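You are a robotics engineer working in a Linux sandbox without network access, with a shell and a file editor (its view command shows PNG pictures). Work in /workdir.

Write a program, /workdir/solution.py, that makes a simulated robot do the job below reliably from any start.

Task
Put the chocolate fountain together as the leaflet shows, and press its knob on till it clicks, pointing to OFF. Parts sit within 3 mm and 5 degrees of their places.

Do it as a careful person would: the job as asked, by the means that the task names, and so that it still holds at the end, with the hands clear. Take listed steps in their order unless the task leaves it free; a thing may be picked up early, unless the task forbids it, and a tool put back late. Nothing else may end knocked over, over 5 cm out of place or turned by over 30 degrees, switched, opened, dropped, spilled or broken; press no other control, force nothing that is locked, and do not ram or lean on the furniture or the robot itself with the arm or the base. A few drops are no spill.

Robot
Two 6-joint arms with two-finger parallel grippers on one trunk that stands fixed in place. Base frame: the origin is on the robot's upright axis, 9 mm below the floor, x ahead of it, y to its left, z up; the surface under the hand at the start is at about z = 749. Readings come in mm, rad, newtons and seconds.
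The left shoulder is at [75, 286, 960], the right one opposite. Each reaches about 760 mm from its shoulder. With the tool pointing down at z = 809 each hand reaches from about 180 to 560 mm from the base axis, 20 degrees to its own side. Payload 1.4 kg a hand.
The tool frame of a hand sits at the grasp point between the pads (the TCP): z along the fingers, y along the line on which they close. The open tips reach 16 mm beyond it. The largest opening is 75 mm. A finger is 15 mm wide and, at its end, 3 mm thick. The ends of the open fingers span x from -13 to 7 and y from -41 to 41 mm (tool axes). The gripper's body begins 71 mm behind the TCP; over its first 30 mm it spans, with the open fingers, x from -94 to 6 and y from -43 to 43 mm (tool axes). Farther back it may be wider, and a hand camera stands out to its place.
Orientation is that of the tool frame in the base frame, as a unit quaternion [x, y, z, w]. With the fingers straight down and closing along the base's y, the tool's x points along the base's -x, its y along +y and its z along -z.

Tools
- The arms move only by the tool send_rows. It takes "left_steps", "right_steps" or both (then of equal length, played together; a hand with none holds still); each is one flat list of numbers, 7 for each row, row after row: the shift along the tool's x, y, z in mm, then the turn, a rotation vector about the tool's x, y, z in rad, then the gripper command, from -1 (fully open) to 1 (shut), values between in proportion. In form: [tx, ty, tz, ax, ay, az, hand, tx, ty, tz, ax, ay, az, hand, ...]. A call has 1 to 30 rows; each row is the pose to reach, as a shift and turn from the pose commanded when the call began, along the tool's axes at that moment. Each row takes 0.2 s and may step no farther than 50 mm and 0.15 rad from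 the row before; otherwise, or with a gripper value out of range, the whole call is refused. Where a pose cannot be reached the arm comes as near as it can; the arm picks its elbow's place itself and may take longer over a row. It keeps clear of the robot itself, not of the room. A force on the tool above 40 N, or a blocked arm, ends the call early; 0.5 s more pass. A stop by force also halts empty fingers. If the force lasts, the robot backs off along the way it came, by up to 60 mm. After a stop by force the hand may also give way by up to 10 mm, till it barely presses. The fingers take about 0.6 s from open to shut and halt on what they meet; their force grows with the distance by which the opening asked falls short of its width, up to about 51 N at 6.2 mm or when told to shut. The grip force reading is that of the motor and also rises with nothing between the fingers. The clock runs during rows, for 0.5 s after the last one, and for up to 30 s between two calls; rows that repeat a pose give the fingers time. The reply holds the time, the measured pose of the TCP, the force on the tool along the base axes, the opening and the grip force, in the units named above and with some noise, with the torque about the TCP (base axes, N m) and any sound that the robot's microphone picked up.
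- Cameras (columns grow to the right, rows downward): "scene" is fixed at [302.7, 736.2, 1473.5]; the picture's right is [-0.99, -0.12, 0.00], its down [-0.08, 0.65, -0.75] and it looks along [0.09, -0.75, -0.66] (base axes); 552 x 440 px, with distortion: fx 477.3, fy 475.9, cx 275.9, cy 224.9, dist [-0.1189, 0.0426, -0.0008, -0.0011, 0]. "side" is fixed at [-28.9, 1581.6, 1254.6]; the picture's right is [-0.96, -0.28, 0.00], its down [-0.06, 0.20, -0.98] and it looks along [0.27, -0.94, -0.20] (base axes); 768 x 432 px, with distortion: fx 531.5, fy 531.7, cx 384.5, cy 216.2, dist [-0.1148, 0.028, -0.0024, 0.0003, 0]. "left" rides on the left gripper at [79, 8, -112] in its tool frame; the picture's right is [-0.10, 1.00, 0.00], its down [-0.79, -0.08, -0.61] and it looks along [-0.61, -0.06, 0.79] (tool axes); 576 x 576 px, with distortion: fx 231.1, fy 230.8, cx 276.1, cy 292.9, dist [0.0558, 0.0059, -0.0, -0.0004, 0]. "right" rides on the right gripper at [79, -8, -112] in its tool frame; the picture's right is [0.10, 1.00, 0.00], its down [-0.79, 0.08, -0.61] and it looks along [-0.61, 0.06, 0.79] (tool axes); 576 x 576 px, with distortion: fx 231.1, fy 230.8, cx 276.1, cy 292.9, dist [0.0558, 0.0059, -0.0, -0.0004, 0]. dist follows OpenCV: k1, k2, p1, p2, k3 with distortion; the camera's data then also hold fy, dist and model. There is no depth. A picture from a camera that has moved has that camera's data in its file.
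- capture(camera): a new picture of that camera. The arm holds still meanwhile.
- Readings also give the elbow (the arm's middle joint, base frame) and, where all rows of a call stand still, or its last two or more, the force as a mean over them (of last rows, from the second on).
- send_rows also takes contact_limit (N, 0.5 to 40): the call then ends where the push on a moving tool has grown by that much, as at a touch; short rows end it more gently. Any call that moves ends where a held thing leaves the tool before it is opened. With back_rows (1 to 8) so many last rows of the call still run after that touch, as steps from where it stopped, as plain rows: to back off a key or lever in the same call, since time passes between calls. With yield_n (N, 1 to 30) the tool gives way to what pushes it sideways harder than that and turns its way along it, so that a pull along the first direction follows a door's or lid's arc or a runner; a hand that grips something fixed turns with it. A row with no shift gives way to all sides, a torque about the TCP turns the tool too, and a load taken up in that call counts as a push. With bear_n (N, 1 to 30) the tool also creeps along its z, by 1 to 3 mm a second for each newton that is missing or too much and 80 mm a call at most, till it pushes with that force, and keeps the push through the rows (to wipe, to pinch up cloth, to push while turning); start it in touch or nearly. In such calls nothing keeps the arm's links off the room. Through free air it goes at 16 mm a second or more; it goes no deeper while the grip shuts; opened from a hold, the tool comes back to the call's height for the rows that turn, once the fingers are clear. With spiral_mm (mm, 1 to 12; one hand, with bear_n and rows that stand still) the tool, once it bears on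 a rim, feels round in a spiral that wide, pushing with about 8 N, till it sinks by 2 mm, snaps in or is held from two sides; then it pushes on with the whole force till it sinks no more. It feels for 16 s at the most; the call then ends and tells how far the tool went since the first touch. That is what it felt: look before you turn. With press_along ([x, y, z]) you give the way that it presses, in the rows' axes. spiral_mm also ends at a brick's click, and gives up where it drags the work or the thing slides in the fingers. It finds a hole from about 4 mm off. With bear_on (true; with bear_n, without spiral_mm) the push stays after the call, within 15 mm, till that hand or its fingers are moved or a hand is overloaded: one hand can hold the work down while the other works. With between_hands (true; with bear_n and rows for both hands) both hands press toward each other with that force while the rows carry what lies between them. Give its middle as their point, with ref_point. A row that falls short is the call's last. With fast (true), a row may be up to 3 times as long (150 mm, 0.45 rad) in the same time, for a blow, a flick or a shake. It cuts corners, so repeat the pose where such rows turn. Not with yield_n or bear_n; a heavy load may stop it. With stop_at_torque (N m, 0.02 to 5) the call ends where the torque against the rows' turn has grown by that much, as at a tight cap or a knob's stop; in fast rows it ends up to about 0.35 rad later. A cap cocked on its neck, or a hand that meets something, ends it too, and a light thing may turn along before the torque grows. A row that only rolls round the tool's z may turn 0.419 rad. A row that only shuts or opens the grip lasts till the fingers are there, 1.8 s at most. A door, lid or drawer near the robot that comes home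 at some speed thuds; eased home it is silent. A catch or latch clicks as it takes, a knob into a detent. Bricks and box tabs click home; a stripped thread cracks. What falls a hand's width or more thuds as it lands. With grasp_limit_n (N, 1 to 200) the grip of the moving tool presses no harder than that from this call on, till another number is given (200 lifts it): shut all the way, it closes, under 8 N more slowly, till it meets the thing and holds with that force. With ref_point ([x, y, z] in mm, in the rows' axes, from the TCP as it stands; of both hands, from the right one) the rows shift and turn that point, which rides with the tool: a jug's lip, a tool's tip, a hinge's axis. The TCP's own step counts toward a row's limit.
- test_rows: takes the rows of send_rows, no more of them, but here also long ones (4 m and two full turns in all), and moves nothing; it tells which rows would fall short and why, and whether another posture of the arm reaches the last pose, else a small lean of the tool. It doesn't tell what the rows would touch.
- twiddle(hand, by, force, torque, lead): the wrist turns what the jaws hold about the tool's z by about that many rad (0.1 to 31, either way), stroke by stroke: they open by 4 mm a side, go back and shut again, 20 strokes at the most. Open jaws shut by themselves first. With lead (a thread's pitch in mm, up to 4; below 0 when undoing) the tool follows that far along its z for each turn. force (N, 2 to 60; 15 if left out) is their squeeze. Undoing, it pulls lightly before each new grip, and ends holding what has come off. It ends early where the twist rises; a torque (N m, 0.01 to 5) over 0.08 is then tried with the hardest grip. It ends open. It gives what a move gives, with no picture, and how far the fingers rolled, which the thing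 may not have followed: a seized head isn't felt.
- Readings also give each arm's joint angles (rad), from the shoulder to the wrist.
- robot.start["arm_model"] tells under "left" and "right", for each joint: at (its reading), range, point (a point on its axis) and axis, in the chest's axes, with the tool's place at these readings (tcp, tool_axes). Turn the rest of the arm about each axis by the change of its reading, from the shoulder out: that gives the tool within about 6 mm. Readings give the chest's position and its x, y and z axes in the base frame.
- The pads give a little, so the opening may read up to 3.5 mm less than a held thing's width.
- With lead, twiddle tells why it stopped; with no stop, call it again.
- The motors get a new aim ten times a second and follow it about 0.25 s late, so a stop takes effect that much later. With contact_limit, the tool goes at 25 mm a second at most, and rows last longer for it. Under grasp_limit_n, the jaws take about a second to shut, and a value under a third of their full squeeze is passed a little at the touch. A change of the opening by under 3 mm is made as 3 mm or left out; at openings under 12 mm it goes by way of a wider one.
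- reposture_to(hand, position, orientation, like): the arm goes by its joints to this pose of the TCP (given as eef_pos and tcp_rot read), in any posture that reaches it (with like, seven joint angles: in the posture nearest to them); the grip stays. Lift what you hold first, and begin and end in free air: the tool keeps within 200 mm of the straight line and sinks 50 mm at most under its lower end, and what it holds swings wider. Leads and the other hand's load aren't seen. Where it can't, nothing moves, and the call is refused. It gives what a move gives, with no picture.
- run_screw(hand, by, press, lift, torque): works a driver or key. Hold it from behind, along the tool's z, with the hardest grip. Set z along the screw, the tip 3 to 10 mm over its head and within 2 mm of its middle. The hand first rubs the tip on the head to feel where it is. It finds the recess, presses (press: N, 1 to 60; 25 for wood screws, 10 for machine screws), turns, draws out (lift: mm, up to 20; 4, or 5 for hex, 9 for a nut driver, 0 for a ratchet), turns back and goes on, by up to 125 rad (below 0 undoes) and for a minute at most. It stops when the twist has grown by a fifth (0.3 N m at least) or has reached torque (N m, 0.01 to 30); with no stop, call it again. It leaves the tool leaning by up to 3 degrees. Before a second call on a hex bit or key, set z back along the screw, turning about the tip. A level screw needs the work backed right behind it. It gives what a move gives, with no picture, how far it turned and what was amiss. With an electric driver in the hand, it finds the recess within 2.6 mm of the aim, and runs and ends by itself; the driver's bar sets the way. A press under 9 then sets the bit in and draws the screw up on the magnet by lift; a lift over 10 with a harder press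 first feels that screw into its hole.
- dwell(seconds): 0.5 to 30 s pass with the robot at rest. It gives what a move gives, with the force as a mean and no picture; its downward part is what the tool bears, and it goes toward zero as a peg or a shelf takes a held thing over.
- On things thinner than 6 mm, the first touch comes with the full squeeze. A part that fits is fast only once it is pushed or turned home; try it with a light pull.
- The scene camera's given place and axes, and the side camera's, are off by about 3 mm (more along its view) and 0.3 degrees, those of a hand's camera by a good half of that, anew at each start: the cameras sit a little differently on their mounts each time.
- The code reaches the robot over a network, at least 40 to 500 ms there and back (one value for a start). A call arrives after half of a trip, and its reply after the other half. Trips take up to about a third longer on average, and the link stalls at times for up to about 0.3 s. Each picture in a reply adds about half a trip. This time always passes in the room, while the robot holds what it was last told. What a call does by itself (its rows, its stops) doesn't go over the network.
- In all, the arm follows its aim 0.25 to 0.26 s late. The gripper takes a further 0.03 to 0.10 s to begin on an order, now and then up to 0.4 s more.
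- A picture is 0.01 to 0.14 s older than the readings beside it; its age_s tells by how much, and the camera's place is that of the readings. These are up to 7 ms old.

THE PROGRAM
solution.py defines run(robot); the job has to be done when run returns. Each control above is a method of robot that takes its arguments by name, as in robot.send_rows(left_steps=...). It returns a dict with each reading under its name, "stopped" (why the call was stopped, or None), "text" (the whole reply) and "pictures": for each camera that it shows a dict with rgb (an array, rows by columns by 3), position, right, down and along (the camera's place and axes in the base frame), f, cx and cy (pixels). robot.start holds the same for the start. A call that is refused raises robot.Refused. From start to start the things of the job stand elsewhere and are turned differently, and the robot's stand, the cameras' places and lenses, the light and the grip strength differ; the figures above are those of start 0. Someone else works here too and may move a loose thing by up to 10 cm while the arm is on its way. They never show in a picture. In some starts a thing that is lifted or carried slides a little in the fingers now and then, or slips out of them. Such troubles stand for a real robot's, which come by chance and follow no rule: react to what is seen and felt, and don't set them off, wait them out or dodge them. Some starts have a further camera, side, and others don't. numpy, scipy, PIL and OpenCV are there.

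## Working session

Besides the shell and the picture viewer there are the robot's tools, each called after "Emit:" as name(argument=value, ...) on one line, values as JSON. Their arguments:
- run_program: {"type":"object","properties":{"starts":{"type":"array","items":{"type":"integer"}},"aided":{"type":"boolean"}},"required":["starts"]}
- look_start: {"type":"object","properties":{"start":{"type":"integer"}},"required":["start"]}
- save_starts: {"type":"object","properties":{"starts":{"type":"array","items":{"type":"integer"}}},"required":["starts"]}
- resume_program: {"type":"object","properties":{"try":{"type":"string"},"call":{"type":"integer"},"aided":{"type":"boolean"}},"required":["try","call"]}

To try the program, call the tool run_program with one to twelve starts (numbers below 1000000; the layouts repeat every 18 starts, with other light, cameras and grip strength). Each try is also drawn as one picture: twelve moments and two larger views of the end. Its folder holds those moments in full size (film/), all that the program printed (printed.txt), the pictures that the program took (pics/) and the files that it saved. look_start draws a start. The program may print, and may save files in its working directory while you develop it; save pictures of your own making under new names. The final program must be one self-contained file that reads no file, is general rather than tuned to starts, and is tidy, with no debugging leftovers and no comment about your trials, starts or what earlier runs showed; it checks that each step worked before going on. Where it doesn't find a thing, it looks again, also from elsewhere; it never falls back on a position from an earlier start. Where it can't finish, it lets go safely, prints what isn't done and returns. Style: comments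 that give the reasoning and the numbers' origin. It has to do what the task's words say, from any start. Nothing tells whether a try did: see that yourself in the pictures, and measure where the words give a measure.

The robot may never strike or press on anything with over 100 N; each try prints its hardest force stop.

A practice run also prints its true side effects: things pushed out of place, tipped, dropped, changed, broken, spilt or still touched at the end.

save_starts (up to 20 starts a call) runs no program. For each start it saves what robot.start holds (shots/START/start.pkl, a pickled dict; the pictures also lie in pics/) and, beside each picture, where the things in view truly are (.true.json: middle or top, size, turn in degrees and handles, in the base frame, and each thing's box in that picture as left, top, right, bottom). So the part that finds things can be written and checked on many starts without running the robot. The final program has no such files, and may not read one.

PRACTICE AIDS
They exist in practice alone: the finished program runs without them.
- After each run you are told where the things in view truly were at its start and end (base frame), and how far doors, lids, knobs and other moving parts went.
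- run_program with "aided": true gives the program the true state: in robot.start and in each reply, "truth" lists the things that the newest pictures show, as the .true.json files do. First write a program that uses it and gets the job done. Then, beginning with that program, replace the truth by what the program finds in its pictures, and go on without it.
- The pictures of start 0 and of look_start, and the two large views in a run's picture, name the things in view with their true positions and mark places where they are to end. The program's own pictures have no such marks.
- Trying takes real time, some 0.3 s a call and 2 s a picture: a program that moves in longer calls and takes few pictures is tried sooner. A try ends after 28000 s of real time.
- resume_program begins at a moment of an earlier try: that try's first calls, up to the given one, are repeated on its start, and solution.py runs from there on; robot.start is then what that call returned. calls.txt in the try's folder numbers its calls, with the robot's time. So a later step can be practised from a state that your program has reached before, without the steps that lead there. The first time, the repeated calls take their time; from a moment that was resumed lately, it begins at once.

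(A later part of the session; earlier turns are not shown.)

```bash
cd /workdir && cat src/f_plan.py
```

```text
# ---------------------------------------------------------------- keeping clear

PARK = np.array([0, -0.7, 1.4, 1.1, 0, 0])  # folded back, high over its own shoulder


class Room:
    """How near one arm, with what it holds, comes to everything else."""

    PACE = np.array([450.0, 450.0, 350.0, 220.0, 170.0, 120.0])  # about the mm that the hand goes per rad

    def __init__(self, world, side, gap=None, without=(), moved=None, other=(), floors=()):
        """moved: poses that replace the believed ones; other: postures that the other arm has yet to take;
        floors: what the fingertips are meant to come close to, so that their room there counts manyfold."""
        self.world, self.side, self.floors = world, side, floors
        self.hand = hand_balls(world.arms[side].gap if gap is None else gap)
        self.balls = self.hand.copy()
        held = [name for name in world.held_by(side) if name not in without and name not in (moved or {})]
        for name in held:
            skin = apply(world.local(name), SHAPES[name].skin)
            self.balls = np.vstack([self.balls, np.c_[skin, np.zeros(len(skin))]])
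        poses = {**world.poses(), **(moved or {})}
        self.things = {name: T for name, T in poses.items() if name not in [*without, *held]}
        points, axes, T = world.links(OTHER[side], np.array([world.arms[OTHER[side]].q, *other]))
        centres, radii = link_balls(points, axes)
        rough = np.array([(-10, 0, -15, 55), (-45, 0, -70, 75), (-44, 0, -150, 50), (60, 0, -122, 50)], float)
        self.other = (np.concatenate([centres, apply(T, rough[:, :3])], 1).reshape(-1, 3),
                      np.tile(np.r_[radii, rough[:, 3]], len(T)))
        self.fence, self.table = world.fence(), world.where("table")[2, 3]

    def clearance(self, q):
        """Millimetres of free room (60 at most) for each of the postures q (k, 6)."""
        if len(q) > 400:
            return np.concatenate([self.clearance(q[i:i + 400]) for i in range(0, len(q), 400)])
        points, axes, T = self.world.links(self.side, q)
        centres, radii = link_balls(points, axes)
        X = np.concatenate([apply(T, self.balls[:, :3]), centres], 1).reshape(-1, 3)
        fold = np.tile(np.r_[np.interp(self.balls[:, 2], [-30, 0, 15], [1, 3, 10]), np.ones(len(radii))], len(q))
        radii = np.tile(np.r_[self.balls[:, 3], radii], len(q))
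        above = X[:, 2] - self.table
        # The leaflet (265 mm high, leaning back) and other people's things begin 35 mm outside the parts.
        inside = -(X[:, :2] @ self.fence[:, :2].T + self.fence[:, 2]).max(1)
        centres, others = self.other
        apart = (X * X).sum(1)[:, None] - 2 * X @ centres.T + (centres * centres).sum(1)
        d = np.min([np.maximum(inside + 35 + 0.35 * above, above - 275), (np.sqrt(np.maximum(apart, 0)) - others).min(1)]
                   + [box_distance(X, *np.array(box)) for box in TRUNK], 0) - radii

        def count(name, which, distance):
            room = distance - radii[which]
            d[which] = np.minimum(d[which], (room + 2) * fold[which] - 2 if name in self.floors else room)

        count("table", slice(None), above - self.world.unseen)
        for name, at in self.things.items():
            shape = SHAPES[name]
            near = np.nonzero(np.abs(X - middle(name, at)).max(1) < np.hypot(shape.span, shape.height / 2) + 90)[0]
            local = apply(inverse(at), X[near])
            beyond = box_distance(local, np.array([-shape.span] * 2 + [0]), np.array([shape.span] * 2 + [shape.height]))
            count(name, near, np.maximum(shape.distance(local), beyond))
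        return np.minimum(d.reshape(len(q), -1).min(1), np.minimum(3 * guard(self.side, q, self.hand), 60))

    def in_sight(self, eye, point):
        """Whether nothing hides a point, but for the parts on whose axis it lies."""
        X = point + np.linspace(0.05, 1, 30)[:, None] * (eye - point)
        centres, radii = self.other
        hiding = [SHAPES[name].distance(apply(inverse(at), X)) for name, at in self.things.items()
                  if np.linalg.norm((middle(name, at) - point)[:2]) > 25]
        hiding += [box_distance(X, *np.array(box)) for box in TRUNK]
        return np.min(hiding) > 8 and (np.linalg.norm(X[10:, None] - centres, axis=2) > radii).all()

    def line(self, a, b, step):
        n = int(np.linalg.norm((b - a) * self.PACE) / step) + 1
        return a + np.linspace(0, 1, n + 1)[1:, None] * (b - a)

    def route(self, start, goal):
        """A short way through joint space with 30 mm to spare, or less where it must.

        Trees are grown from both ends, first straight up, till they meet; then corners are cut.
        """
        ends = np.array([start, goal])
        spare, rng = self.clearance(ends), np.random.default_rng(0)

        def toward(a, b):
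            """The postures on the line from a to b, as far as it is free."""
            q = self.line(a, b, 14)
            away = np.linalg.norm((q[:, None] - ends) * self.PACE, axis=2)
            needed = np.minimum(margin, (np.minimum(spare, 0.8 * spare) - 2 + margin / 300 * away).min(1))
            for i in range(0, len(q), 16):
                free = self.clearance(q[i:i + 16]) >= needed[i:i + 16]
                if not free.all():
                    return np.vstack([a, q[:i + free.argmin()]])
            return np.vstack([a, q])

        def grow(tree, target):
            branch = min(tree, key=lambda branch: np.linalg.norm((branch[-1] - target) * self.PACE))
            q = toward(branch[-1], target)
            arrived = np.allclose(q[-1], target)
            tree.append(branch + [q[-1] if arrived else q[(len(q) - 1) * 3 // 4]])
            return arrived

        trees = [[start]], [[goal]]
        for k in range(900):
            margin, near = np.interp(k, [200, 600], [30, 12]), trees[k % 2][-1][-1]
            if k < 12:
                target = backward(self.side, shifted(forward(self.side, near), 40 * (k > 0) * UP))
            elif k % 14 < 2:
                target = PARK
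            else:
                near = trees[k % 2][rng.integers(len(trees[k % 2]))][-1]
                target = near + (rng.normal(size=6) - [0, 0.6, 0.3, 0, 0, 0]) * rng.uniform(20, 160) / self.PACE
            grow(trees[k % 2], np.clip(target, Q_LOW + 0.04, Q_HIGH - 0.04))
            if grow(trees[1 - k % 2], trees[k % 2][-1][-1]):
                break
            trees[1 - k % 2].insert(0, trees[1 - k % 2].pop())
        else:
            raise Trouble(f"there is no free way for the {self.side} arm")
        way = trees[0][-1] + trees[1][-1][-2::-1]
        for k in range(4 * len(way) + 12):
            way = [way[0]] + [b for a, b in zip(way, way[1:]) if not np.allclose(a, b)]
            if len(way) < 3:
                break
            i, j = np.sort(rng.choice(len(way) - 1, 2, replace=False))
            s, t = rng.random(2) * (k % 2)
            a, b = way[i] + s * (way[i + 1] - way[i]), way[j + 1] + t * (way[j] - way[j + 1])
            if np.allclose(toward(a, b)[-1], b):
                way[i + 1:j + 1] = a, b
        return np.array(way + [goal])


def guard(side, q, hand):
    """How far (mm) postures q stay from what the robot's own guard forbids, which goes by the readings:
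    the hand near the plate, the upper arm or the pedestal, and the camera folded onto the wrist.
    The distances are those at which test_rows begins to object."""
    points, axes, T = chain(side, q)
    centres, radii = link_balls(points, axes)
    X = np.concatenate([apply(T, hand[:, :3]), centres[:, -3:]], 1)
    radii = np.r_[hand[:, 3] - 9 * (hand[:, 0] > 80), radii[-3:]]  # it takes the camera to be smaller
    shoulder, along = points[:, 1:2], unit(points[:, 2:3] - points[:, 1:2])
    off_arm = X - shoulder - along * np.clip(((X - shoulder) * along).sum(2, keepdims=True), 0, UPPER_ARM)
    off_pedestal = np.maximum(X - ROOT[side], [-np.inf, -np.inf, 0])
    room = np.min([box_distance(X, *np.array(TRUNK[0])) - 8, np.linalg.norm(off_arm, axis=2) - 58,
                   np.linalg.norm(off_pedestal, axis=2) - 66], 0) - radii
    return np.minimum(room.min(1), 100 * np.maximum(1.0 - q[:, 4] * np.sign(q[:, 5]), 1.8 - np.abs(q[:, 5])))


# ---------------------------------------------------------------- choosing a grasp

BACK_OFF = pose((0, 0, -55))
HARDEST_PRESS = 30.0  # N; push fits take up to 25


class Grasp:
    """The tool's pose in a part's frame, with the width held and the opening to come with."""

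    def __init__(self, pitch, on_part, on_pad, width, gap, cost=0.0):
        R = pointing(0.0, pitch)
        self.hold = pose(on_part - R @ on_pad, R)
        self.pitch, self.width, self.gap, self.cost = pitch, width, gap, cost


def by_the_tips(pitch, floor, *rest):
    """A grasp that keeps the fingertips, which span x from -3 to 8, above a height on the part."""
    x = 2.5 + 5 * np.clip(pitch / 40, -1, 1)
    dip = max((corner - x) * np.sin(np.radians(pitch)) for corner in (-3, 8))
    return Grasp(pitch, (floor + dip) * UP, (x, 0, 16), *rest)


def grasps(name):
    """The pitch is reckoned from the part's own axis; the steepest are for parts that lie or stand on their heads."""
    h, steep = SHAPES[name].height, np.r_[-165:-44:15, 90:181:15]
    if name == "base":  # by the boss that carries the basin
        return [by_the_tips(p, 79, 34, 70, abs(p - 25) / 40) for p in range(0, 56, 5)]
    if name == "basin":  # by the rim, with the finger inside just short of the sloping floor
        return [Grasp(p, (0, s * 91.2, 31), (0, 0, 6), 3.5, 30, abs(p - 35) / 30) for p in range(-20, 56, 5) for s in (-1, 1)]
    if name == "auger":
        return ([Grasp(p, UP * z, (0, 0, -3), 23, 60, abs(p - 60) / 40 + abs(z - 110) / 100)
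                 for p in range(30, 86, 5) for z in (110, 140, 165)]
                + [Grasp(p, UP * 110, (0, 0, 7), 23, 60, 5) for p in np.r_[-135:-44:15, 45:136:10]]
                + [Grasp(p, UP * 170, (0, 0, 7), 23, 60, 6) for p in range(80, 101, 5)])
    if name == "knob":  # best by the faces of its fin; its disc can be taken from any side
        return ([by_the_tips(p, 10, 12, 42, abs(p) / 80) for p in range(-40, 61, 5)]
                + [by_the_tips(p, 0, 32, 42, 1.5) for p in (-35, -30, -25, -15, 0, 15, 30, 40, 50)])
    if "tier" in name:  # by the collar, which is only 13 mm high: the tips stay 3 mm over the cone
        pitches = np.r_[-30:30:10, 30:65:2]
        lowest = 7.5 * np.abs(np.sin(np.radians(pitches))) + 10 * np.cos(np.radians(pitches))
        width, gap = 46, 75
        usual = [Grasp(p, UP * (h - 10 + low), (0, 0, 6), width, gap, abs(p - 50) / 40) for p, low in zip(pitches, lowest)]
    else:  # the crown by its rim, a tube by its neck
        width, gap, depth = (56, 75, 7) if name == "crown" else (34, 62, 12)
        usual = [Grasp(p, UP * (h - depth), (0, 0, 3), width, gap, abs(p - 50) / 40) for p in np.r_[-40:20:10, 20:86:5, steep]]
    # At arm's length only the fingertips get there, with the camera just clear of the table.
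    return usual + [Grasp(p, UP * (h - 5), (3, 0, 11), width, gap, 5) for p in range(52, 82, 2)]


def rate(world, name, T, rise, press=False, moved=None):
    """What it costs to take a part at T, or to leave it there, with room to lift it by rise:
    for each arm, each grasp and each of the HEADINGS by which that is spun about the part's axis."""
    options = grasps(name)
    tools = (T @ HEADINGS @ np.array([grasp.hold for grasp in options])[:, None]).reshape(-1, 4, 4)
    costs = []
    for side in SIDES:
        room = Room(world, side, options[0].gap, [name], moved, floors=["table"] + ["base", "shaft"] * press)
        postures = [world.joints(side, tools @ BACK_OFF)] + [world.joints(side, shifted(tools, h * UP)) for h in (rise, rise / 2, 0)]
        room_left = np.min([joint_room(q) for q in postures], 0)
        spare = np.where(room_left > 0.04, 60.0, -99)
        if press:
            pressed = postures[-1] + give(side, postures[-1], (HARDEST_PRESS / 9.81, 13 * UP))
            spare[(guard(side, pressed, room.hand) < 2) | (joint_room(pressed) < 0.02)] = -99
        for q in postures[::-1]:
            ok = spare > -4
            if ok.any():
                spare[ok] = np.minimum(spare[ok], room.clearance(q[ok]))
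        # The hand's model is a little too fat, so it may overlap things by a hair, at a high price.
        cost = (np.interp(spare, [-4, 3, 8, 15, 25], [60, 12, 4, 1.2, 0], left=np.inf)
                + 0.25 / np.clip(room_left, 0.01, 0.35) + 0.5 * (postures[-1][:, 4:] ** 2).sum(1))
        costs.append(cost.reshape(len(options), -1) + [[grasp.cost / 2] for grasp in options])
    return np.array(costs)


class Move:
    """The cheapest way to take a part and leave it, from the rates at both ends."""

    def __init__(self, name, source, target):
        options = grasps(name)
        if name in ("base", "knob"):  # not round, so they are left with the spin with which they were taken
            off_fin = np.outer([grasp.width == 12 for grasp in options], np.abs(HEADINGS[:, 0, 1]) > 0.01)
            source = target = (source + target) / 2 + np.where(off_fin, np.inf, 0)
        total = source.min(2) + target.min(2)
        i = np.unravel_index(total.argmin(), total.shape)
        self.cost, self.side, self.grasp = total[i], SIDES[i[0]], options[i[1]]
        self.take, self.put = HEADINGS[source[i].argmin()], HEADINGS[target[i].argmin()]


def cheapest(name, rates):
    return Move(name, rates, rates).cost / 2


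def free_spots(world, name):
    """Places on the table with room round them for a part, the handiest first and some way apart."""
    table, patch = world.where("table")[2, 3], world.patch()
    X = np.array([(x, y, table) for x in range(240, 620, 15) for y in range(-600, 600, 15)])
    room = np.minimum(-(X[:, :2] @ patch.T[:2] + patch[:, 2]).max(1) + 25, 130)
    for other, T in world.poses().items():
        if other != name:
            room = np.minimum(room, np.linalg.norm(X[:, None, :2] - apply(T, SHAPES[other].skin)[:, :2], axis=2).min(1))
    stretch = np.min([np.abs(np.linalg.norm((X - ROOT[side])[:, :2], axis=1) - 350) for side in SIDES], 0)
    merit = np.where(room > max(SHAPES[name].radius, SHAPES[name].height / 2 - 15) + 15,
                     room - 0.3 * stretch - 0.3 * np.maximum(330 - X[:, 0], 0), -np.inf)
    while np.isfinite(merit.max()):
        best = X[merit.argmax()]
        merit[np.linalg.norm(X - best, axis=1) < 80] = -np.inf
        yield pose(best)


def halts(world, name, later):
    """Poses in which a part can be left on the table, with the rates for leaving it and for taking it again."""
    for place in itertools.islice(free_spots(world, name), 6):
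        if name != "auger":  # too slender to be stood up without its peg
            leave = rate(world, name, place, 55)
            take = rate(world, name, place, 55, moved=later) if later else leave
            for k in range(len(HEADINGS) if name == "knob" else 1):
                yield place @ HEADINGS[k], np.roll(leave, -k, 2), np.roll(take, -k, 2)
        if lean(world.where(name)) > 30:
            for T in place @ HEADINGS[::6] @ tipped(name, TIPPED[name][0]):
                leave = rate(world, name, T, 55)
                yield T, leave, leave


def plan_carry(world, name, target, failed=(), later=None):
    """The next move for a part, and the pose on the table that it ends in, or None for its seat.

    target: the rates at its seat. Where no grasp serves well at both ends, the part is first set down
    where it can be taken anew. With later (the poses of other parts by then) it has to be set down.
    Grasps like those of moves that have failed cost more.
    """
    source = rate(world, name, world.where(name), 55)
    for move in failed:
        source[SIDES.index(move.side)] += [[3.0 * (abs(grasp.pitch - move.grasp.pitch) < 8)] for grasp in grasps(name)]
    move, spot = Move(name, source, target), None
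    least, enough = np.inf if later else move.cost, cheapest(name, source) + cheapest(name, target) + 12
    for T, leave, take in halts(world, name, later) if least > enough else ():
        if least <= enough and not np.allclose(middle(name, T), middle(name, spot)):
            break
        there, onward = Move(name, source, leave), Move(name, take, target)
        if there.cost + onward.cost + 5 < least:
            least, move, spot = there.cost + onward.cost + 5, there, T
    if np.isinf(least):
        raise Trouble(f"no grasp takes the {name} to its place")
    return move, spot


# ---------------------------------------------------------------- choosing where to look from

def plan_view(world, side, point, distance, slope, across=None, other=()):
    """Joints from which a hand's camera sees point, as near as may be from that distance, looking
    down by slope degrees, and square to the heading across."""
    pitch, yaw, away, dip = (a.ravel() for a in np.meshgrid(
        np.radians(np.arange(-10, 91, 10)), np.radians(np.arange(-150, 151, 12.5)),
        distance * np.array([0.85, 1, 1.25, 1.6, 2]), np.radians([16, 28])))
    R = turn(2, yaw) @ turn(1, np.pi - pitch)
    mount = world.mount(side)
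    # The fingers cover the picture's middle and what lies beyond it, so the point is put short of that.
    sight = (R @ mount[:3, :3] @ np.stack([0 * dip, -np.sin(dip), np.cos(dip)], 1)[..., None])[..., 0]
    eyes = point - away[:, None] * sight
    q = world.joints(side, pose(eyes - R @ mount[:3, 3], R))
    cost = (3 * np.log(away / distance) ** 2 + ((np.degrees(np.arcsin(-sight[:, 2])) - slope) / 25) ** 2
            + 0.15 * (q[:, 4:] ** 2).sum(1) + np.linalg.norm((q - world.arms[side].q) * Room.PACE, axis=1) / 1500)
    if across is not None:
        cost += 2 * (unit(sight[:, :2]) @ level(across)[:2]) ** 2
    order = np.argsort(cost)[joint_room(q[np.argsort(cost)]) > 0.12]
    room = Room(world, side, other=other)
    hidden = []
    for batch in np.array_split(order[:1500], 25):
        for i in batch[room.clearance(q[batch]) > 30] if len(batch) else ():
            if room.in_sight(eyes[i], point):
                return q[i]
            hidden.append(q[i])
    if not hidden:
        raise Trouble(f"the {side} hand has no free view")
    return hidden[0]  # it still shows what lies round the point
```

```bash
cd /workdir && cat src/g_job.py src/i_run.py
```

```text
# ---------------------------------------------------------------- moving and looking

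LARGE = ["base", "basin", "large tier", "medium tier", "small tier"]
SMALL = ["long tube", "medium tube", "short tube", "crown", "peg", "knob"]
SPREAD = np.array([400, 560])  # how far from the base, along x and y, parts are looked for

# The mm and rad by which a part is searched for in a picture, if it may have been ...
SHOVED = np.array([14, 14, 0, 0, 0, 0.25])  # moved on the table
SLID = np.array([4, 0.3, 4, 0.01, 0.09, 0.01])  # sliding and swinging between the pads
PERCHED = np.array([1, 1, 8, 0.05, 0.05, 0.1])  # left short of its seat

# Shares of a part's edge points: true matches give 0.45 to 0.95, clutter up to about 0.3.
SEEN, UNSEEN = 0.45, 0.3


class Job:
    def __init__(self, robot):
        self.robot = robot
        self.arms = {side: Arm(robot, side) for side in SIDES}
        self.world = World(self.arms, robot.start["pictures"])
        self.doubtful = set()  # parts that were not seen where they should have been
        self.astray = set()  # parts that have surely left their believed poses

    # ------------------------------------------------------------ moving

    def travel(self, side, q):
        room = Room(self.world, side)
        way = room.route(self.arms[side].q, q)
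        self.arms[side].follow(np.vstack([room.line(a, b, 35) for a, b in zip(way, way[1:]) if not np.allclose(a, b)] or [q]))

    def park(self, side):
        if np.abs(self.arms[side].q - PARK).max() > 0.1 and not self.world.held_by(side):
            self.travel(side, PARK)

    def straight(self, side, T, step):
        """Joints along the straight way from where the tool is to T."""
        now = self.world.where(side)
        shift, twist = T[:3, 3] - now[:3, 3], rotvec(T[:3, :3] @ now[:3, :3].T)
        t = np.linspace(0, 1, int(max(np.linalg.norm(shift), 100 * np.linalg.norm(twist)) / step) + 2)[1:, None]
        return self.world.joints(side, pose(now[:3, 3] + t * shift, rotation(t * twist) @ now[:3, :3]))

    def slide(self, side, T):
        self.arms[side].follow(self.straight(side, T, 8))

    def ease(self, side, T, point=np.zeros(3), swings=9, free=True):
        """Shakes the tool along to T. Gives how far a point of the tool's frame has ended from its goal."""
        arm, path, joints = self.arms[side], self.straight(side, T, 3.5), np.ones(6)
        if abs(path[-1, 0] - arm.q[0]) < 0.008:
            # The first joint comes to rest least exactly, so it stays and the wrist makes up for it.
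            J = jacobian(side, path[-1], apply(forward(side, path[-1]), point)) * np.c_[[1, 1, 1, 150, 150, 30]]
            path = path + (path[:, :1] - arm.q[0]) * np.r_[-1, np.linalg.lstsq(J[:, 1:], J[:, 0], rcond=None)[0]]
            joints[0] = arm.trim[0] = 0
        arm.shake(path, joints, swings, free)
        return apply(self.world.where(side), point) - apply(T, point)

    # ------------------------------------------------------------ looking

    def look(self, camera, weight=1.0, focus=None, doubt=None):
        """Takes a picture into the belief. The part named by focus may have shifted by about doubt
        since it was last seen; that is believed only if it makes for a clearly better match."""
        world = self.world
        view = View(world, camera, self.robot.capture(camera=camera)["pictures"][camera])
        world.renew_play(view.arms)
        before = world.x.copy(), world.P.copy()
        groups = [[name for name in world.parts() if world.parent[name] not in SIDES]] + [[name] for name in world.parts()]
        view.seen = view.absorb(groups, weight)
        if view.share(focus) < 0.75:
            steady = world.x, world.P, view.seen
            share, (world.x, world.P) = view.share(focus), before
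            world.loosen(focus, doubt)
            view.seen = view.absorb([[name for name in groups[0] if name != focus], [focus]], weight)
            if not view.share(focus) > max(share + 0.12, SEEN):
                world.x, world.P, view.seen = steady
        for name in world.held_by("table"):
            if view.share(*world.stack(name), points=45) < 0.2:
                self.doubtful.add(name)
            elif view.share(*world.stack(name), points=45) > SEEN:
                self.doubtful.discard(name)
        return view

    def look_at(self, point, sides=None, distance=380, slope=60, across=None, **how):
        """One picture of a point by a free hand, the nearer one first, in a list; an empty list if neither can."""
        for side in sides or SIDES[::1 if point[1] > 0 else -1]:
            try:
                if not self.world.held_by(side):
                    self.park(OTHER[side])
                    self.travel(side, plan_view(self.world, side, point, distance, slope, across))
                    return [self.look(side, 0.2, **how)]
            except Trouble:
                continue
        return []

    def stand(self, name, T, doubt):
        """Enters a part that stands or lies on the table at T."""
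        world, askew = self.world, 1 if lean(T) < 1 else 5
        world.put(name, "table", inverse(world.where("table")) @ T, [doubt, doubt, 0.2 * askew, 0.002 * askew, 0.002 * askew, 0.05])
        self.doubtful.discard(name)
        self.astray.discard(name)
        if name == "base" and "shaft" not in world.parent:
            world.put("shaft", name, SHAFT_ON_BASE, [0.7, 0.3, 0.5, 0, 0, 0])
        if name == "peg" and "auger" not in world.parent:
            world.put("auger", name, AUGER_ON_PEG, [0.3, 0.3, 0.3, 0.006, 0.006, 0])

    def discover(self, views, names, centre, reach, doubt=3.0, least=0.4):
        table = TableMap(self.world, views, centre[:2] - reach, centre[:2] + reach)
        for score, name, T in list(table.find(names)):
            if score > least:
                self.stand(name, T, doubt)

    def survey(self):
        """Finds all parts, and calibrates both arms on them."""
        world = self.world
        view = View(world, "scene", self.robot.start["pictures"]["scene"])
        focus = centre = apply(world.where("table"), (410, 0, 0))  # of all that the arms can reach
        self.discover([view], ["basin", "base"], focus, np.array([390, 600]), 15, 0.45)
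        if world.parts():
            view.absorb()
            focus = np.mean([world.where(name)[:3, 3] for name in world.held_by("table")], 0)
            centre = world.where(world.parts()[0])[:3, 3]
        views = [view for side in SIDES for view in self.look_at(focus, [side])]
        for dy, dx in itertools.product((-340, -150, 50, 250), (-120, 170)):
            views += self.look_at(centre + (dx, dy, 0))
        # The better the arms are known, the better the pictures agree, and the other way round.
        for share, least in ((0.3, 0.35), (0.15, 0.4), (0.05, 0.4)):
            for name in world.parts():
                world.parent.pop(name)
            for names in (LARGE, SMALL):
                self.discover(views, names, centre, SPREAD, least=least)
                world.relax(share)
                for view in sorted(views, key=lambda view: -sum(a * n for a, n in view.seen.values())):
                    view.seen = view.absorb([world.parts()] + [[name] for name in names if name in world.parent], 0.5)
        world.covered = np.zeros((0, 2))
        for name in LARGE + SMALL:
            if name not in world.parts():
                self.hunt(name, centre, SPREAD, views)
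        world.unseen = 0.0

    def hunt(self, name, centre, reach, views, fallen=False):
        """Looks for a part within reach of centre: by turns at the likeliest place and at a new one."""
        world, visited, fresh = self.world, [], []
        ring = [centre + 0.5 * np.r_[reach, 0] * level(k * 2.4) for k in range(5)]  # 2.4 rad apart spreads them evenly
        while ring:
            table = TableMap(world, views + fresh, centre[:2] - reach, centre[:2] + reach)
            score, _, T = next(table.find([name], fallen), (0, name, None))
            close_looks = sum(np.linalg.norm(point - middle(name, T)) < 70 for point in visited) if score > 0.2 else 2
            if score > 0.38 and close_looks:
                self.stand(name, T, 3.0)
                for view in fresh:
                    view.absorb([[name]], 0.5)
                return
            visited.append(ring.pop() if close_looks else middle(name, T))
            fresh += self.look_at(visited[-1], distance=280, across=(-1) ** len(visited))  # from left and right by turns
        raise Trouble(f"the {name} is nowhere to be seen")

    def find_again(self, name):
        """Looks for a part where it was, then near there, then all over. Meanwhile the arms keep above its height."""
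        world = self.world
        was = middle(name, world.where(name))
        world.unseen = SHAPES["auger" if name == "peg" else name].height + 10
        try:
            if name not in self.astray:
                for view in self.look_at(was, distance=320, focus=name, doubt=SHOVED * (1 + (len(world.stack(name)) > 2))):
                    if view.share(name, *world.stack(name)) > 0.55:
                        self.doubtful.discard(name)
                        return
            parent = world.parent.pop(name)
            views = [self.look("scene", 0.2)] + self.look_at(was, distance=320)
            for reach in (np.array([220, 220]), SPREAD):
                try:
                    return self.hunt(name, was, reach, views, True)
                except Trouble as trouble:
                    failure = trouble
            world.parent[name] = parent
            raise failure
        finally:
            world.unseen = 0.0

    def tidy(self):
        """Parks the free hands and finds what has gone missing."""
        for name in [name for name in SHAPES if name in self.doubtful | self.astray] + [None]:
            for side in SIDES:
                self.park(side)
            if name and not (name == "peg" and self.world.parent["auger"] != "peg"):
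                self.find_again(name)


# ---------------------------------------------------------------- the job

def better_base(world, first_heading):
    """A pose of the base in which the knob's seat is easier to get at, or None if it is good as it is.

    The turn from the first heading stays at 23 degrees, well within the 30 allowed. It is made about a
    point 100 mm along the panel, so that a sideways pull does most of it; the middle moves some 20 mm.
    """
    base = world.where("base")
    others = np.vstack([apply(T, SHAPES[name].skin) for name, T in world.poses().items() if world.bottom(name) != "base"])
    finished = {**{name: seat(world, name) for name in STEPS}, "base": base, "shaft": world.where("shaft")}

    def cost(T):
        moved = {name: T @ inverse(base) @ at for name, at in finished.items()}
        return cheapest("knob", rate(world, "knob", moved["knob"], 18, True, moved))

    options = [(cost(base) - 3, None)]
    for degrees in (-23, 23, -16, 16) if options[0][0] > 4 else ():
        angle = wrap(first_heading + np.radians(degrees) - heading(base[:, 0]))
        # The soft arm may leave the boss behind, so there has to be room for a turn about the boss, too.
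        poses = [spun(base, apply(base, (x, 0, 0)), angle) for x in (100, 60, 20)]
        if 0.08 < abs(angle) < 0.5 and min(SHAPES["base"].distance(apply(inverse(T), others)).min() for T in poses) > 6:
            options.append((cost(poses[1]), poses[0]))
    return min(options, key=first)[1]


def turn_base(job):
    """A panel that faces away is out of reach once the basin is on, so the bare base is turned a little."""
    world = job.world
    first_heading = heading(world.where("base")[:, 0])
    for _ in range(3):
        job.tidy()
        T = better_base(world, first_heading)
        move = T is not None and Move("base", rate(world, "base", world.where("base"), 10), rate(world, "base", T, 10))
        if not move or np.isinf(move.cost):
            return
        carry = Carry(job, "base", move)
        try:
            carry.drag(T)
        except Trouble:
            carry.give_up()
            job.astray.add("base")


def bring(job, name, later=None):
    """Takes a part to its seat, or with later (see plan_carry) only to a handier place on the table."""
    world, failed, carry, spot = job.world, [], None, None
    for attempt in range(8):
        job.tidy()
        if seated(world, name):
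            return
        if not (carry and carry.holding()):
            move, spot = plan_carry(world, name, seat_rates(world, name), failed, later)
            carry = Carry(job, name, move)
        try:
            if not carry.holding():
                carry.take()
            if spot is None:
                carry.fit()
            else:
                carry.set_down(spot)
                if later:
                    return
        except Trouble as trouble:
            if attempt or not isinstance(trouble, Missing):
                failed.append(carry.move)
            try:
                carry.give_up(keep=isinstance(trouble, Missing))
            except Trouble:
                carry.give_up()
    if not seated(world, name):
        raise Trouble(f"the {name} could not be fitted")


def make_room(job):
    """Parts that the growing fountain would hem in are moved out of its way first."""
    world, order = job.world, list(STEPS)
    for k, name in list(enumerate(order))[2:]:
        job.tidy()
        later = {part: seat(world, part) for part in order[:k]}
        then = cheapest(name, rate(world, name, world.where(name), 55, moved=later))
        if then > 9 and then > cheapest(name, rate(world, name, world.where(name), 55)) + 4:
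            try:
                bring(job, name, later)
            except Trouble:
                continue  # it may still be got at in its turn


def run(robot):
    job = Job(robot)
    job.survey()
    turn_base(job)
    make_room(job)
    for name in STEPS:
        bring(job, name)
```

```bash
cd /workdir && cat src/h_carry.py
```

```text
# ---------------------------------------------------------------- taking and fitting a part

# The leaflet's order. For each part: what carries it, its foot's height on that, how far it slides on.
STEPS = {
    "basin": ("base", 75, 22),
    "auger": ("base", 97, 32),
    "long tube": ("base", 79, 18),
    "large tier": ("long tube", 50, 30),
    "medium tube": ("long tube", 86, 14),
    "medium tier": ("medium tube", 30, 30),
    "short tube": ("medium tube", 62, 14),
    "small tier": ("short tube", 18, 30),
    "crown": ("short tube", 46, 14),
    "knob": ("shaft", 2, 8),
}


def on_carrier(name):
    return pose(STEPS[name][1] * UP, turn(2, np.pi))  # OFF lies toward the base's middle


def seat(world, name):
    carrier = STEPS[name][0]
    return (world.where(carrier) if world.bottom(carrier) == "base" else seat(world, carrier)) @ on_carrier(name)


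def headroom(world, name):
    """How far over its seat a part has to be to clear what it goes onto."""
    tallest = "shaft" if name == "knob" else "auger" if world.parent["auger"] == "base" else "base"
    return world.where(tallest)[2, 3] + SHAPES[tallest].height - seat(world, name)[2, 3]


def astride(world, name):
    """Whether a part is on or right over its seat."""
    return np.linalg.norm((world.where(name) - seat(world, name))[:2, 3]) < 20


def seated(world, name):
    """Whether a part is believed to be well within the 3 mm and 5 degrees that the task allows."""
    off = inverse(seat(world, name)) @ world.where(name)
    askew = max(lean(off), abs(np.degrees(heading(off[:, 0]))) * (name == "knob"))
    return world.parent[name] == STEPS[name][0] and np.linalg.norm(off[:3, 3]) < 2.7 and askew < 4.5


def seat_rates(world, name):
    return rate(world, name, seat(world, name), headroom(world, name) + 10, name == "knob")


class Missing(Trouble):
    """A part is not where it was believed to be."""

    def __init__(self, job, name):
        super().__init__(f"the {name} is not where it was")
        bottom = job.world.bottom(name)
        job.doubtful |= {bottom} if bottom == "base" else {bottom, name}


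class Carry:
    """One part's way in one hand."""

    def __init__(self, job, name, move):
        self.job, self.world, self.arm = job, job.world, job.arms[move.side]
        self.name, self.side, self.move, self.grasp = name, move.side, move, move.grasp
        self.cameras = [move.side]
        self.origin = None

    # ------------------------------------------------------------ taking

    def confirm(self):
        if self.job.look(self.side, focus=self.world.bottom(self.name), doubt=SHOVED).share(self.name) < UNSEEN:
            raise Missing(self.job, self.name)

    def gripping(self):
        return self.world.where(self.name) @ self.move.take @ self.grasp.hold

    def grip(self):
        job, world, arm, name, side = self.job, self.world, self.arm, self.name, self.side
        arm.set_gap(self.grasp.gap)
        planned = self.gripping() @ BACK_OFF
        job.travel(side, world.joints(side, planned))
        world.loosen(world.bottom(name), [1, 1, 0, 0, 0, 0.03])
        self.confirm()
        if np.linalg.norm((self.gripping() @ BACK_OFF - planned)[:3, 3]) > 15:
            raise Missing(job, name)
        job.slide(side, self.gripping() @ pose((0, 0, -18)))
        self.confirm()
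        for _ in range(4):
            if np.linalg.norm(job.ease(side, self.gripping())) < (1.0 if name == "knob" else 1.8):
                break
        arm.set_gap(0)
        if abs(arm.gap - self.grasp.width) > min(4, 0.7 * self.grasp.width):
            raise Missing(job, name)

    def take(self):
        job, world, arm, name, side = self.job, self.world, self.arm, self.name, self.side
        self.grip()
        # What sits on a pin or a tube has to come off it straight.
        straight = headroom(world, name) + 10 if astride(world, name) else 35 * (name == "auger")
        # The pads centre the part between them; along them it stays where it stood.
        self.origin = world.where(name) @ self.move.take @ inverse(self.move.put)
        held = inverse(self.move.put @ self.grasp.hold)
        held[[0, 2], 3] = (inverse(world.where(side)) @ self.origin)[[0, 2], 3]
        world.put(name, side, held, [1.5, 1, 1.5, 0.03, 0.03, 0.03])
        arm.load = SHAPES[name].kg, middle(name, held)
        start = world.where(side)
        if straight:
            job.ease(side, shifted(start, straight * UP), swings=2, free=False)
        job.slide(side, shifted(start, max(55, straight) * UP))
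        self.check()

    # ------------------------------------------------------------ holding

    def holding(self):
        return self.world.parent.get(self.name) == self.side and self.arm.gap > max(self.grasp.width - 8, 1.2)

    def check(self):
        """Finds anew how the part sits in the fingers."""
        if not self.holding():
            raise Trouble(f"the {self.name} has slipped out of the fingers")
        self.world.loosen(self.name, [1, 0.2, 1, 0.003, 0.015, 0.003])
        for doubt in (SLID, 3 * SLID):
            views = [self.job.look(camera, focus=self.name, doubt=doubt) for camera in self.cameras]
            if not views[0].share(self.name) < UNSEEN:
                return views
        raise Trouble(f"the {self.name} has shifted too far in the fingers")

    def tool_for(self, T):
        return T @ inverse(self.world.local(self.name))

    def travel(self, T):
        self.job.travel(self.side, self.world.joints(self.side, T))

    def ease(self, T, **how):
        return self.job.ease(self.side, self.tool_for(T), self.world.local(self.name)[:3, 3], **how)

    # ------------------------------------------------------------ fitting

    def watch(self, point, passes):
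        """Brings the other hand to where it sees point from the side: one camera cannot tell depth."""
        world, other = self.world, OTHER[self.side]
        sweep = [world.joints(self.side, self.tool_for(T)) for T in passes]
        try:
            self.job.travel(other, plan_view(world, other, point, 180, 20, heading(world.where(self.side)[:3, 2]), sweep))
            self.cameras = [self.side, other]
        except Trouble:
            pass

    def threaded(self):
        return self.name != "knob" and self.world.parent["auger"] == "base"

    def over_seat(self, height):
        world = self.world
        T = shifted(seat(world, self.name), height * UP)
        if self.threaded():  # the auger leans a little on its pin: meet its tip, then draw it upright
            tip = apply(world.where("auger"), UP * SHAPES["auger"].height)
            upright = max(headroom(world, self.name) - 62, STEPS[self.name][2] + 5)
            T[:2, 3] += (tip - T[:3, 3])[:2] * np.interp(height, [upright, max(headroom(world, self.name) - 32, upright + 1)], [0, 1])
        return T

    def height(self):
        return (self.world.where(self.name) - seat(self.world, self.name))[2, 3]

    def line_up(self, height, within, free=False):
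        if np.fmax.reduce([view.share(*self.world.stack("base")) for view in self.check()]) < UNSEEN:
            raise Missing(self.job, "base")
        for _ in range(4):
            if np.linalg.norm((self.world.where(self.name) - self.over_seat(height))[:3, 3] * [1, 1, 0.3]) < within:
                break
            self.ease(self.over_seat(height), free=free)

    def rub(self):
        """Bears lightly on what holds the part up, and feels for the way in along a spiral of three turns."""
        out = np.r_[np.sqrt(np.linspace(0, 1, 30)), 0]
        path = shifted(self.over_seat(self.height() - 4), 3.2 * out[:, None] * turn(2, 6 * np.pi * out)[..., 0])
        self.arm.shake(self.world.joints(self.side, self.tool_for(path)), swings=2, free=False)

    def lower(self, height):
        """Whether the part goes down to that height. The soft arm lets a part that catches stay behind,
        with a push of a few newtons."""
        last_stretch = self.name == "knob" and height < 0  # it rests 2 mm high on its shaft, and 8 on top of it
        if self.ease(self.over_seat(height), swings=5, free=False)[2] > (6 if last_stretch else 8.5):
            self.rub()
            if self.ease(self.over_seat(height), swings=5, free=False)[2] > (9.5 if last_stretch else 8.5):
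                return False
        return self.press() if last_stretch else True

    def press(self):
        """Pushes straight down, harder and harder, and tells whether the click was heard."""
        arm = self.arm
        q, clicks = arm.q.copy(), arm.clicks
        try:
            for newtons in np.arange(4, HARDEST_PRESS + 1, 2):
                arm.push = give(self.side, q, (newtons / 9.81, apply(self.world.local(self.name), 5 * UP)))
                arm.shake([q], swings=2, free=False)
                if arm.clicks > clicks:
                    break
        finally:
            arm.push = np.zeros(6)
            arm.send(np.linspace(arm.aim, arm.resting(q), 8))
        return arm.clicks > clicks

    def fit(self):
        world, name = self.world, self.name
        top, gate = headroom(world, name) + 8, STEPS[name][2] + 5
        if name == "knob":  # from right above it would hide its shaft
            self.travel(self.tool_for(self.over_seat(6)) @ BACK_OFF)
            self.watch(self.over_seat(12)[:3, 3], [self.over_seat(0)])
            self.check()
            self.ease(self.over_seat(top))
        else:
            self.travel(self.tool_for(self.over_seat(top + 10)))
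            self.ease(self.over_seat(top))
            self.watch(self.over_seat(top + 10)[:3, 3], [self.over_seat(0), self.over_seat(top / 2)])
        self.line_up(top, 1.5, True)
        marks = list(np.linspace(top, gate, int((top - gate) / 28) + 2)[1:]) + [gate - 20] * (gate > 20) + [-3]
        misses = 0
        while marks:
            if not self.lower(marks[0]):
                misses += 1
                if misses > 3:
                    raise Trouble(f"the {name} does not go on")
                self.ease(self.over_seat(self.height() + 6), free=False)
                self.line_up(self.height(), 0.7)
            elif marks.pop(0) == gate:
                if top - gate > 70:
                    self.watch(self.over_seat(gate)[:3, 3], [self.over_seat(h) for h in (0, top / 2, top)])
                self.line_up(gate, 0.7 if name in ("auger", "knob") else 1.0, not self.threaded())
        self.arm.load = Arm.EMPTY
        if name != "knob":
            self.ease(self.over_seat(-3), swings=4, free=False)
            self.check()
            if self.height() > 4:
                raise Trouble(f"the {name} is not down on its seat")
        self.leave_on_seat()

    # ------------------------------------------------------------ letting go

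    def let_go(self):
        self.arm.load = Arm.EMPTY
        self.arm.send([self.arm.resting(self.arm.q)])
        self.arm.set_gap(self.grasp.gap)

    def back_off(self):
        self.job.slide(self.side, self.world.where(self.side) @ BACK_OFF)
        return [self.job.look(camera) for camera in self.cameras]

    def leave_on_seat(self):
        """Lets go, and makes sure that the part is then seen on its seat, if need be from elsewhere."""
        job, world, name = self.job, self.world, self.name
        self.let_go()
        world.put(name, STEPS[name][0], on_carrier(name), [0.4, 0.4, 0.5, 0.01, 0.01, 0.03])
        views = self.back_off()
        for side in (OTHER[self.side], self.side):
            if any(view.share(name) > SEEN for view in views):
                return
            views += job.look_at(middle(name, world.where(name)), [side], 220, 30, focus=name, doubt=PERCHED)
        if np.fmax.reduce([view.share(name) for view in views]) < UNSEEN + 0.1:
            self.lose()

    def lose(self):
        self.job.stand(self.name, pose([*self.world.where(self.name)[:2, 3], self.world.where("table")[2, 3]]), 1)
        self.job.astray.add(self.name)

    def set_down(self, T):
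        self.travel(self.tool_for(shifted(T, 30 * UP)))
        self.job.look(self.side, focus=self.name, doubt=SLID)
        self.ease(shifted(T, 4 * UP))
        self.arm.load = Arm.EMPTY
        self.ease(shifted(T, -2 * UP), swings=4, free=False)
        missed_by = (self.world.where(self.name) - T)[:3, 3] * [1, 1, 0]
        self.let_go()
        self.job.stand(self.name, shifted(T, missed_by), 2)
        self.back_off()

    def give_up(self, keep=False):
        """Ends with the hand clear of the work, and empty unless it is to keep the part."""
        job, world, name = self.job, self.world, self.name
        if self.holding():
            if astride(world, name):
                self.ease(self.over_seat(headroom(world, name) + 15), swings=2, free=False)
            job.park(OTHER[self.side])
            self.cameras = [self.side]
            if keep:
                self.travel(self.tool_for(shifted(self.origin, 55 * UP)))
            else:
                self.set_down(self.origin)
        elif world.parent[name] == self.side and astride(world, name):
            self.leave_on_seat()
        else:
            self.let_go()
            if world.parent[name] == self.side:
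                self.lose()
            if np.linalg.norm((self.gripping() - world.where(self.side))[:3, 3]) < 30:
                job.slide(self.side, world.where(self.side) @ pose((0, 0, -40)))

    def drag(self, T):
        """Slides the base to T. The pads alone slip on its polished boss, so the hand takes its payload's
        worth off the weight."""
        world, arm, side = self.world, self.arm, self.side
        self.grip()
        start = world.where(side)
        hold = inverse(world.where("base")) @ start
        for kg, at in ((0.5, start), (1.0, start), (1.35, start), (1.35, T @ hold), (0.7, None)):
            arm.load = kg, apply(inverse(hold), 85 * UP)
            self.job.ease(side, world.where(side) if at is None else at, swings=9 if at is not start else 2, free=False)
        at = world.where(side) @ inverse(hold)
        self.let_go()
        self.job.stand("base", pose([*at[:2, 3], T[2, 3]], turn(2, heading(at[:, 0]))), 3)
        self.job.astray.add("base")
        self.job.slide(side, world.where(side) @ BACK_OFF)
```

```bash
cd /workdir && cat tmp/f2.py; cat dev/resurvey.py; cat dev/lib.py; cat dev/ed.py; grep -n "def contrast" -A22 tmp/src_v2/e_vision.py; ls runs 2>/dev/null | head -0; ls
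```

```text
exec(open('/workdir/dev/lib.py').read())
for st in (27,31):
    R=Run(f'023_start{st}');n=sorted(R.state)[1];j=R.job(R.state[n]);w=j.world
    V=[R.view(k) for k in range(10)]
    for v in V: v.world=w
    c=true_poses(R.start['truth'])['base'];print('true',c[:3,3],np.degrees(heading(c[:,0])),'believed',w.where('base')[:3,3]);c=c[:3,3]
    w.parent.pop('base');M=TableMap(w,V,c[:2]-200,c[:2]+200)
    for poses,reach in M.guesses('base',False):
        r=[M.match('base',T,reach) for T in poses];print(poses[0][:2,3],' '.join(f'{100*s:.0f}/{100*M.contrast("base",T):.0f}' for s,T in r));break
exec(open('/workdir/dev/lib.py').read())
cv2.setNumThreads(1)
def one(d):
    R=Run(d);job=Job(FakeRobot(R.start));k=[0];out=[];t=time.time()
    def look_down(*a,**kw):
        n,cam,pre,po=R.snap[k[0]]
        if n>(sorted(R.state)+[25])[1]: return []
        k[0]+=1
        for s in SIDES: job.arms[s].__dict__.update(copy.deepcopy(pre[1][s]))
        job.robot.capture=lambda camera:R.caps[n][2]
        V.append(job.look(cam,0.2));return V[-1:]
    V=[];job.look_at=look_down;job.park=lambda *s:0
    try: job.survey()
    except Trouble as e: out.append(str(e))
    W=true_poses(R.start['truth']) if 'truth' in R.start else {};w=job.world
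    for e in R.caps.values():
        if e[3]<=(sorted(R.state)+[25])[1] and 'truth' in e[2]: W.update(true_poses(e[2]['truth']))
    N=[n for n in W if n in w.parent and n!='shaft']
    if N:
        A=np.array([w.where(n)[:3,3] for n in N]);B=np.array([W[n][:3,3] for n in N]);a=(A-A.mean(0))[:,:2]@[1,1j];b=(B-B.mean(0))[:,:2]@[1,1j];c=np.vdot(b,a)/np.vdot(b,b)
        out.append(f'off {A.mean(0)-B.mean(0)} scale {1000*(abs(c)-1):.1f} turn {1000*np.angle(c):.1f} resid {np.abs(a-c*b).max():.1f} yaw '+' '.join(f"{np.degrees(wrap(heading(w.where(n)[:,0])-heading(W[n][:,0])-np.angle(c))):.1f}" for n in('base','knob') if n in N))
    out.append('shares '+' '.join(f'{100*np.average([a for a,n in v.seen.values()],weights=[n for a,n in v.seen.values()]):.0f}' for v in V if v.seen)+f' {time.time()-t:.0f}s')
    return d+' '+' '.join(out)
if __name__=='__main__':
    from multiprocessing import Pool
    D=[os.path.basename(d) for a in sys.argv[1:] for d in sorted(glob.glob(f'/workdir/runs/{a}'))]
    with Pool(2,maxtasksperchild=1) as p:
        for r in p.imap(one,D): print(r)
import os;os.environ["OMP_NUM_THREADS"]=os.environ["OPENBLAS_NUM_THREADS"]="1"
import glob,sys
sys.path.insert(0,'/workdir/dev')
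for _f in sorted(glob.glob('/workdir/src/*.py'))+['/workdir/dev/hooks.py','/workdir/dev/stub.py']: exec(compile(open(_f).read(),_f,'exec'))
from sheet import grid,pics,up
LAYOUTS=list(range(18))+[25,29,36,43,50,56,65,79,82]
import json,os
class Run:
    def __init__(s,name):
        d=glob.glob(f'/workdir/runs/{name}')[0];s.d=d;s.log=pickle.load(open(d+'/log.pkl','rb'));s.snap=pickle.load(open(d+'/snap.pkl','rb'));s.state=pickle.load(open(d+'/state.pkl','rb'))
        s.caps={e[3]:e for e in s.log if e[0]=='cap'};s.start=s.log[0][1]
    def job(s,st):
        j=blank_job(FakeRobot(s.start));thaw(j,st);return j
    def view(s,k,post=True):
        n,cam,pre,po=s.snap[k];j=s.job(pre)
        if post: thaw(j,po)
        return View(j.world,cam,s.caps[n][2]['pictures'][cam])
    def truth(s,k): return s.caps[s.snap[k][0]][2].get('truth')
def crop(v,point,half=70,sc=4,dots=True,label=''):
    eye=v.eye();c=v.project(np.array([point],float),eye)[0];M=np.array([[sc,0,-(c[0]-half)*sc],[0,sc,-(c[1]-half)*sc]])
    im=cv2.warpAffine((v.image[:,:,::-1]**1.6*255).astype(np.uint8),M,(int(2*half*sc),)*2,flags=cv2.INTER_CUBIC);cov=v.covers()
    for n,T in cov[2].items() if dots else ():
        for u in v.outline(n,T,eye,cov)[1]: cv2.circle(im,tuple(np.round((M@np.r_[u,1])*8).astype(int)),9,(255,0,255),-1,cv2.LINE_AA,3)
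    im=np.ascontiguousarray(im[::-1,::-1]) if v.camera in SIDES else im
    cv2.putText(im,str(label),(5,22),0,.7,(0,0,255),2);return im
def sub(f,a,b,n=1):
    f=f if '/' in f else '/workdir/src/'+{'a':'a_geometry','b':'b_parts','c':'c_arm','d':'d_world','e':'e_vision','f':'f_plan','g':'g_job','h':'h_carry','i':'i_run'}[f]+'.py'
    t=open(f).read();assert t.count(a)>=1,(f,a);open(f,'w').write(t.replace(a,b) if n==0 else t.replace(a,b,n))
257:    def contrast(self, T, bright, dark):
258-        """How much lighter (in green) the points bright are than the points dark, on a part at T."""
259-        total, weights = 0.0, 1e-9
260-        for view, eye, (solids, _, _) in self.views:
261-            W = apply(T, bright + dark)
262-            uv = view.project(W, eye)
263-            if view.within(uv).all() and not any(behind_planes(W, eye[:3, 3], planes).any() for planes in solids):
264-                green = sample(view.image, uv[None])[0, :, 1]
265-                weight = (view.focal[0] / np.linalg.norm(W[0] - eye[:3, 3])) ** 2
266-                total += weight * (green[:len(bright)].mean() - green[len(bright):].mean())
267-                weights += weight
268-        return total / weights
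269-
270-    def match_turned(self, name, place):
271-        """The same for the base, whose panel is black, and the knob, whose mark is white."""
272-        if name == "base":
273-            spots = [(x, y, 0) for x in (105, 140) for y in (-55, 55)], [(x, y, 30) for x in (100, 148) for y in (-24, 24)]
274-        else:
275-            spots = [(x, 0, 24) for x in (5, 8, 11)], [(-x, 0, 24) for x in (5, 8, 11)]
276-
277-        def tried(T, reach):
278-            score, T = self.match(name, T, reach)
279-            return score + 0.5 * self.contrast(T, *spots), T
dev
pics
runs
shots
solution.py
src
start0
tmp
```

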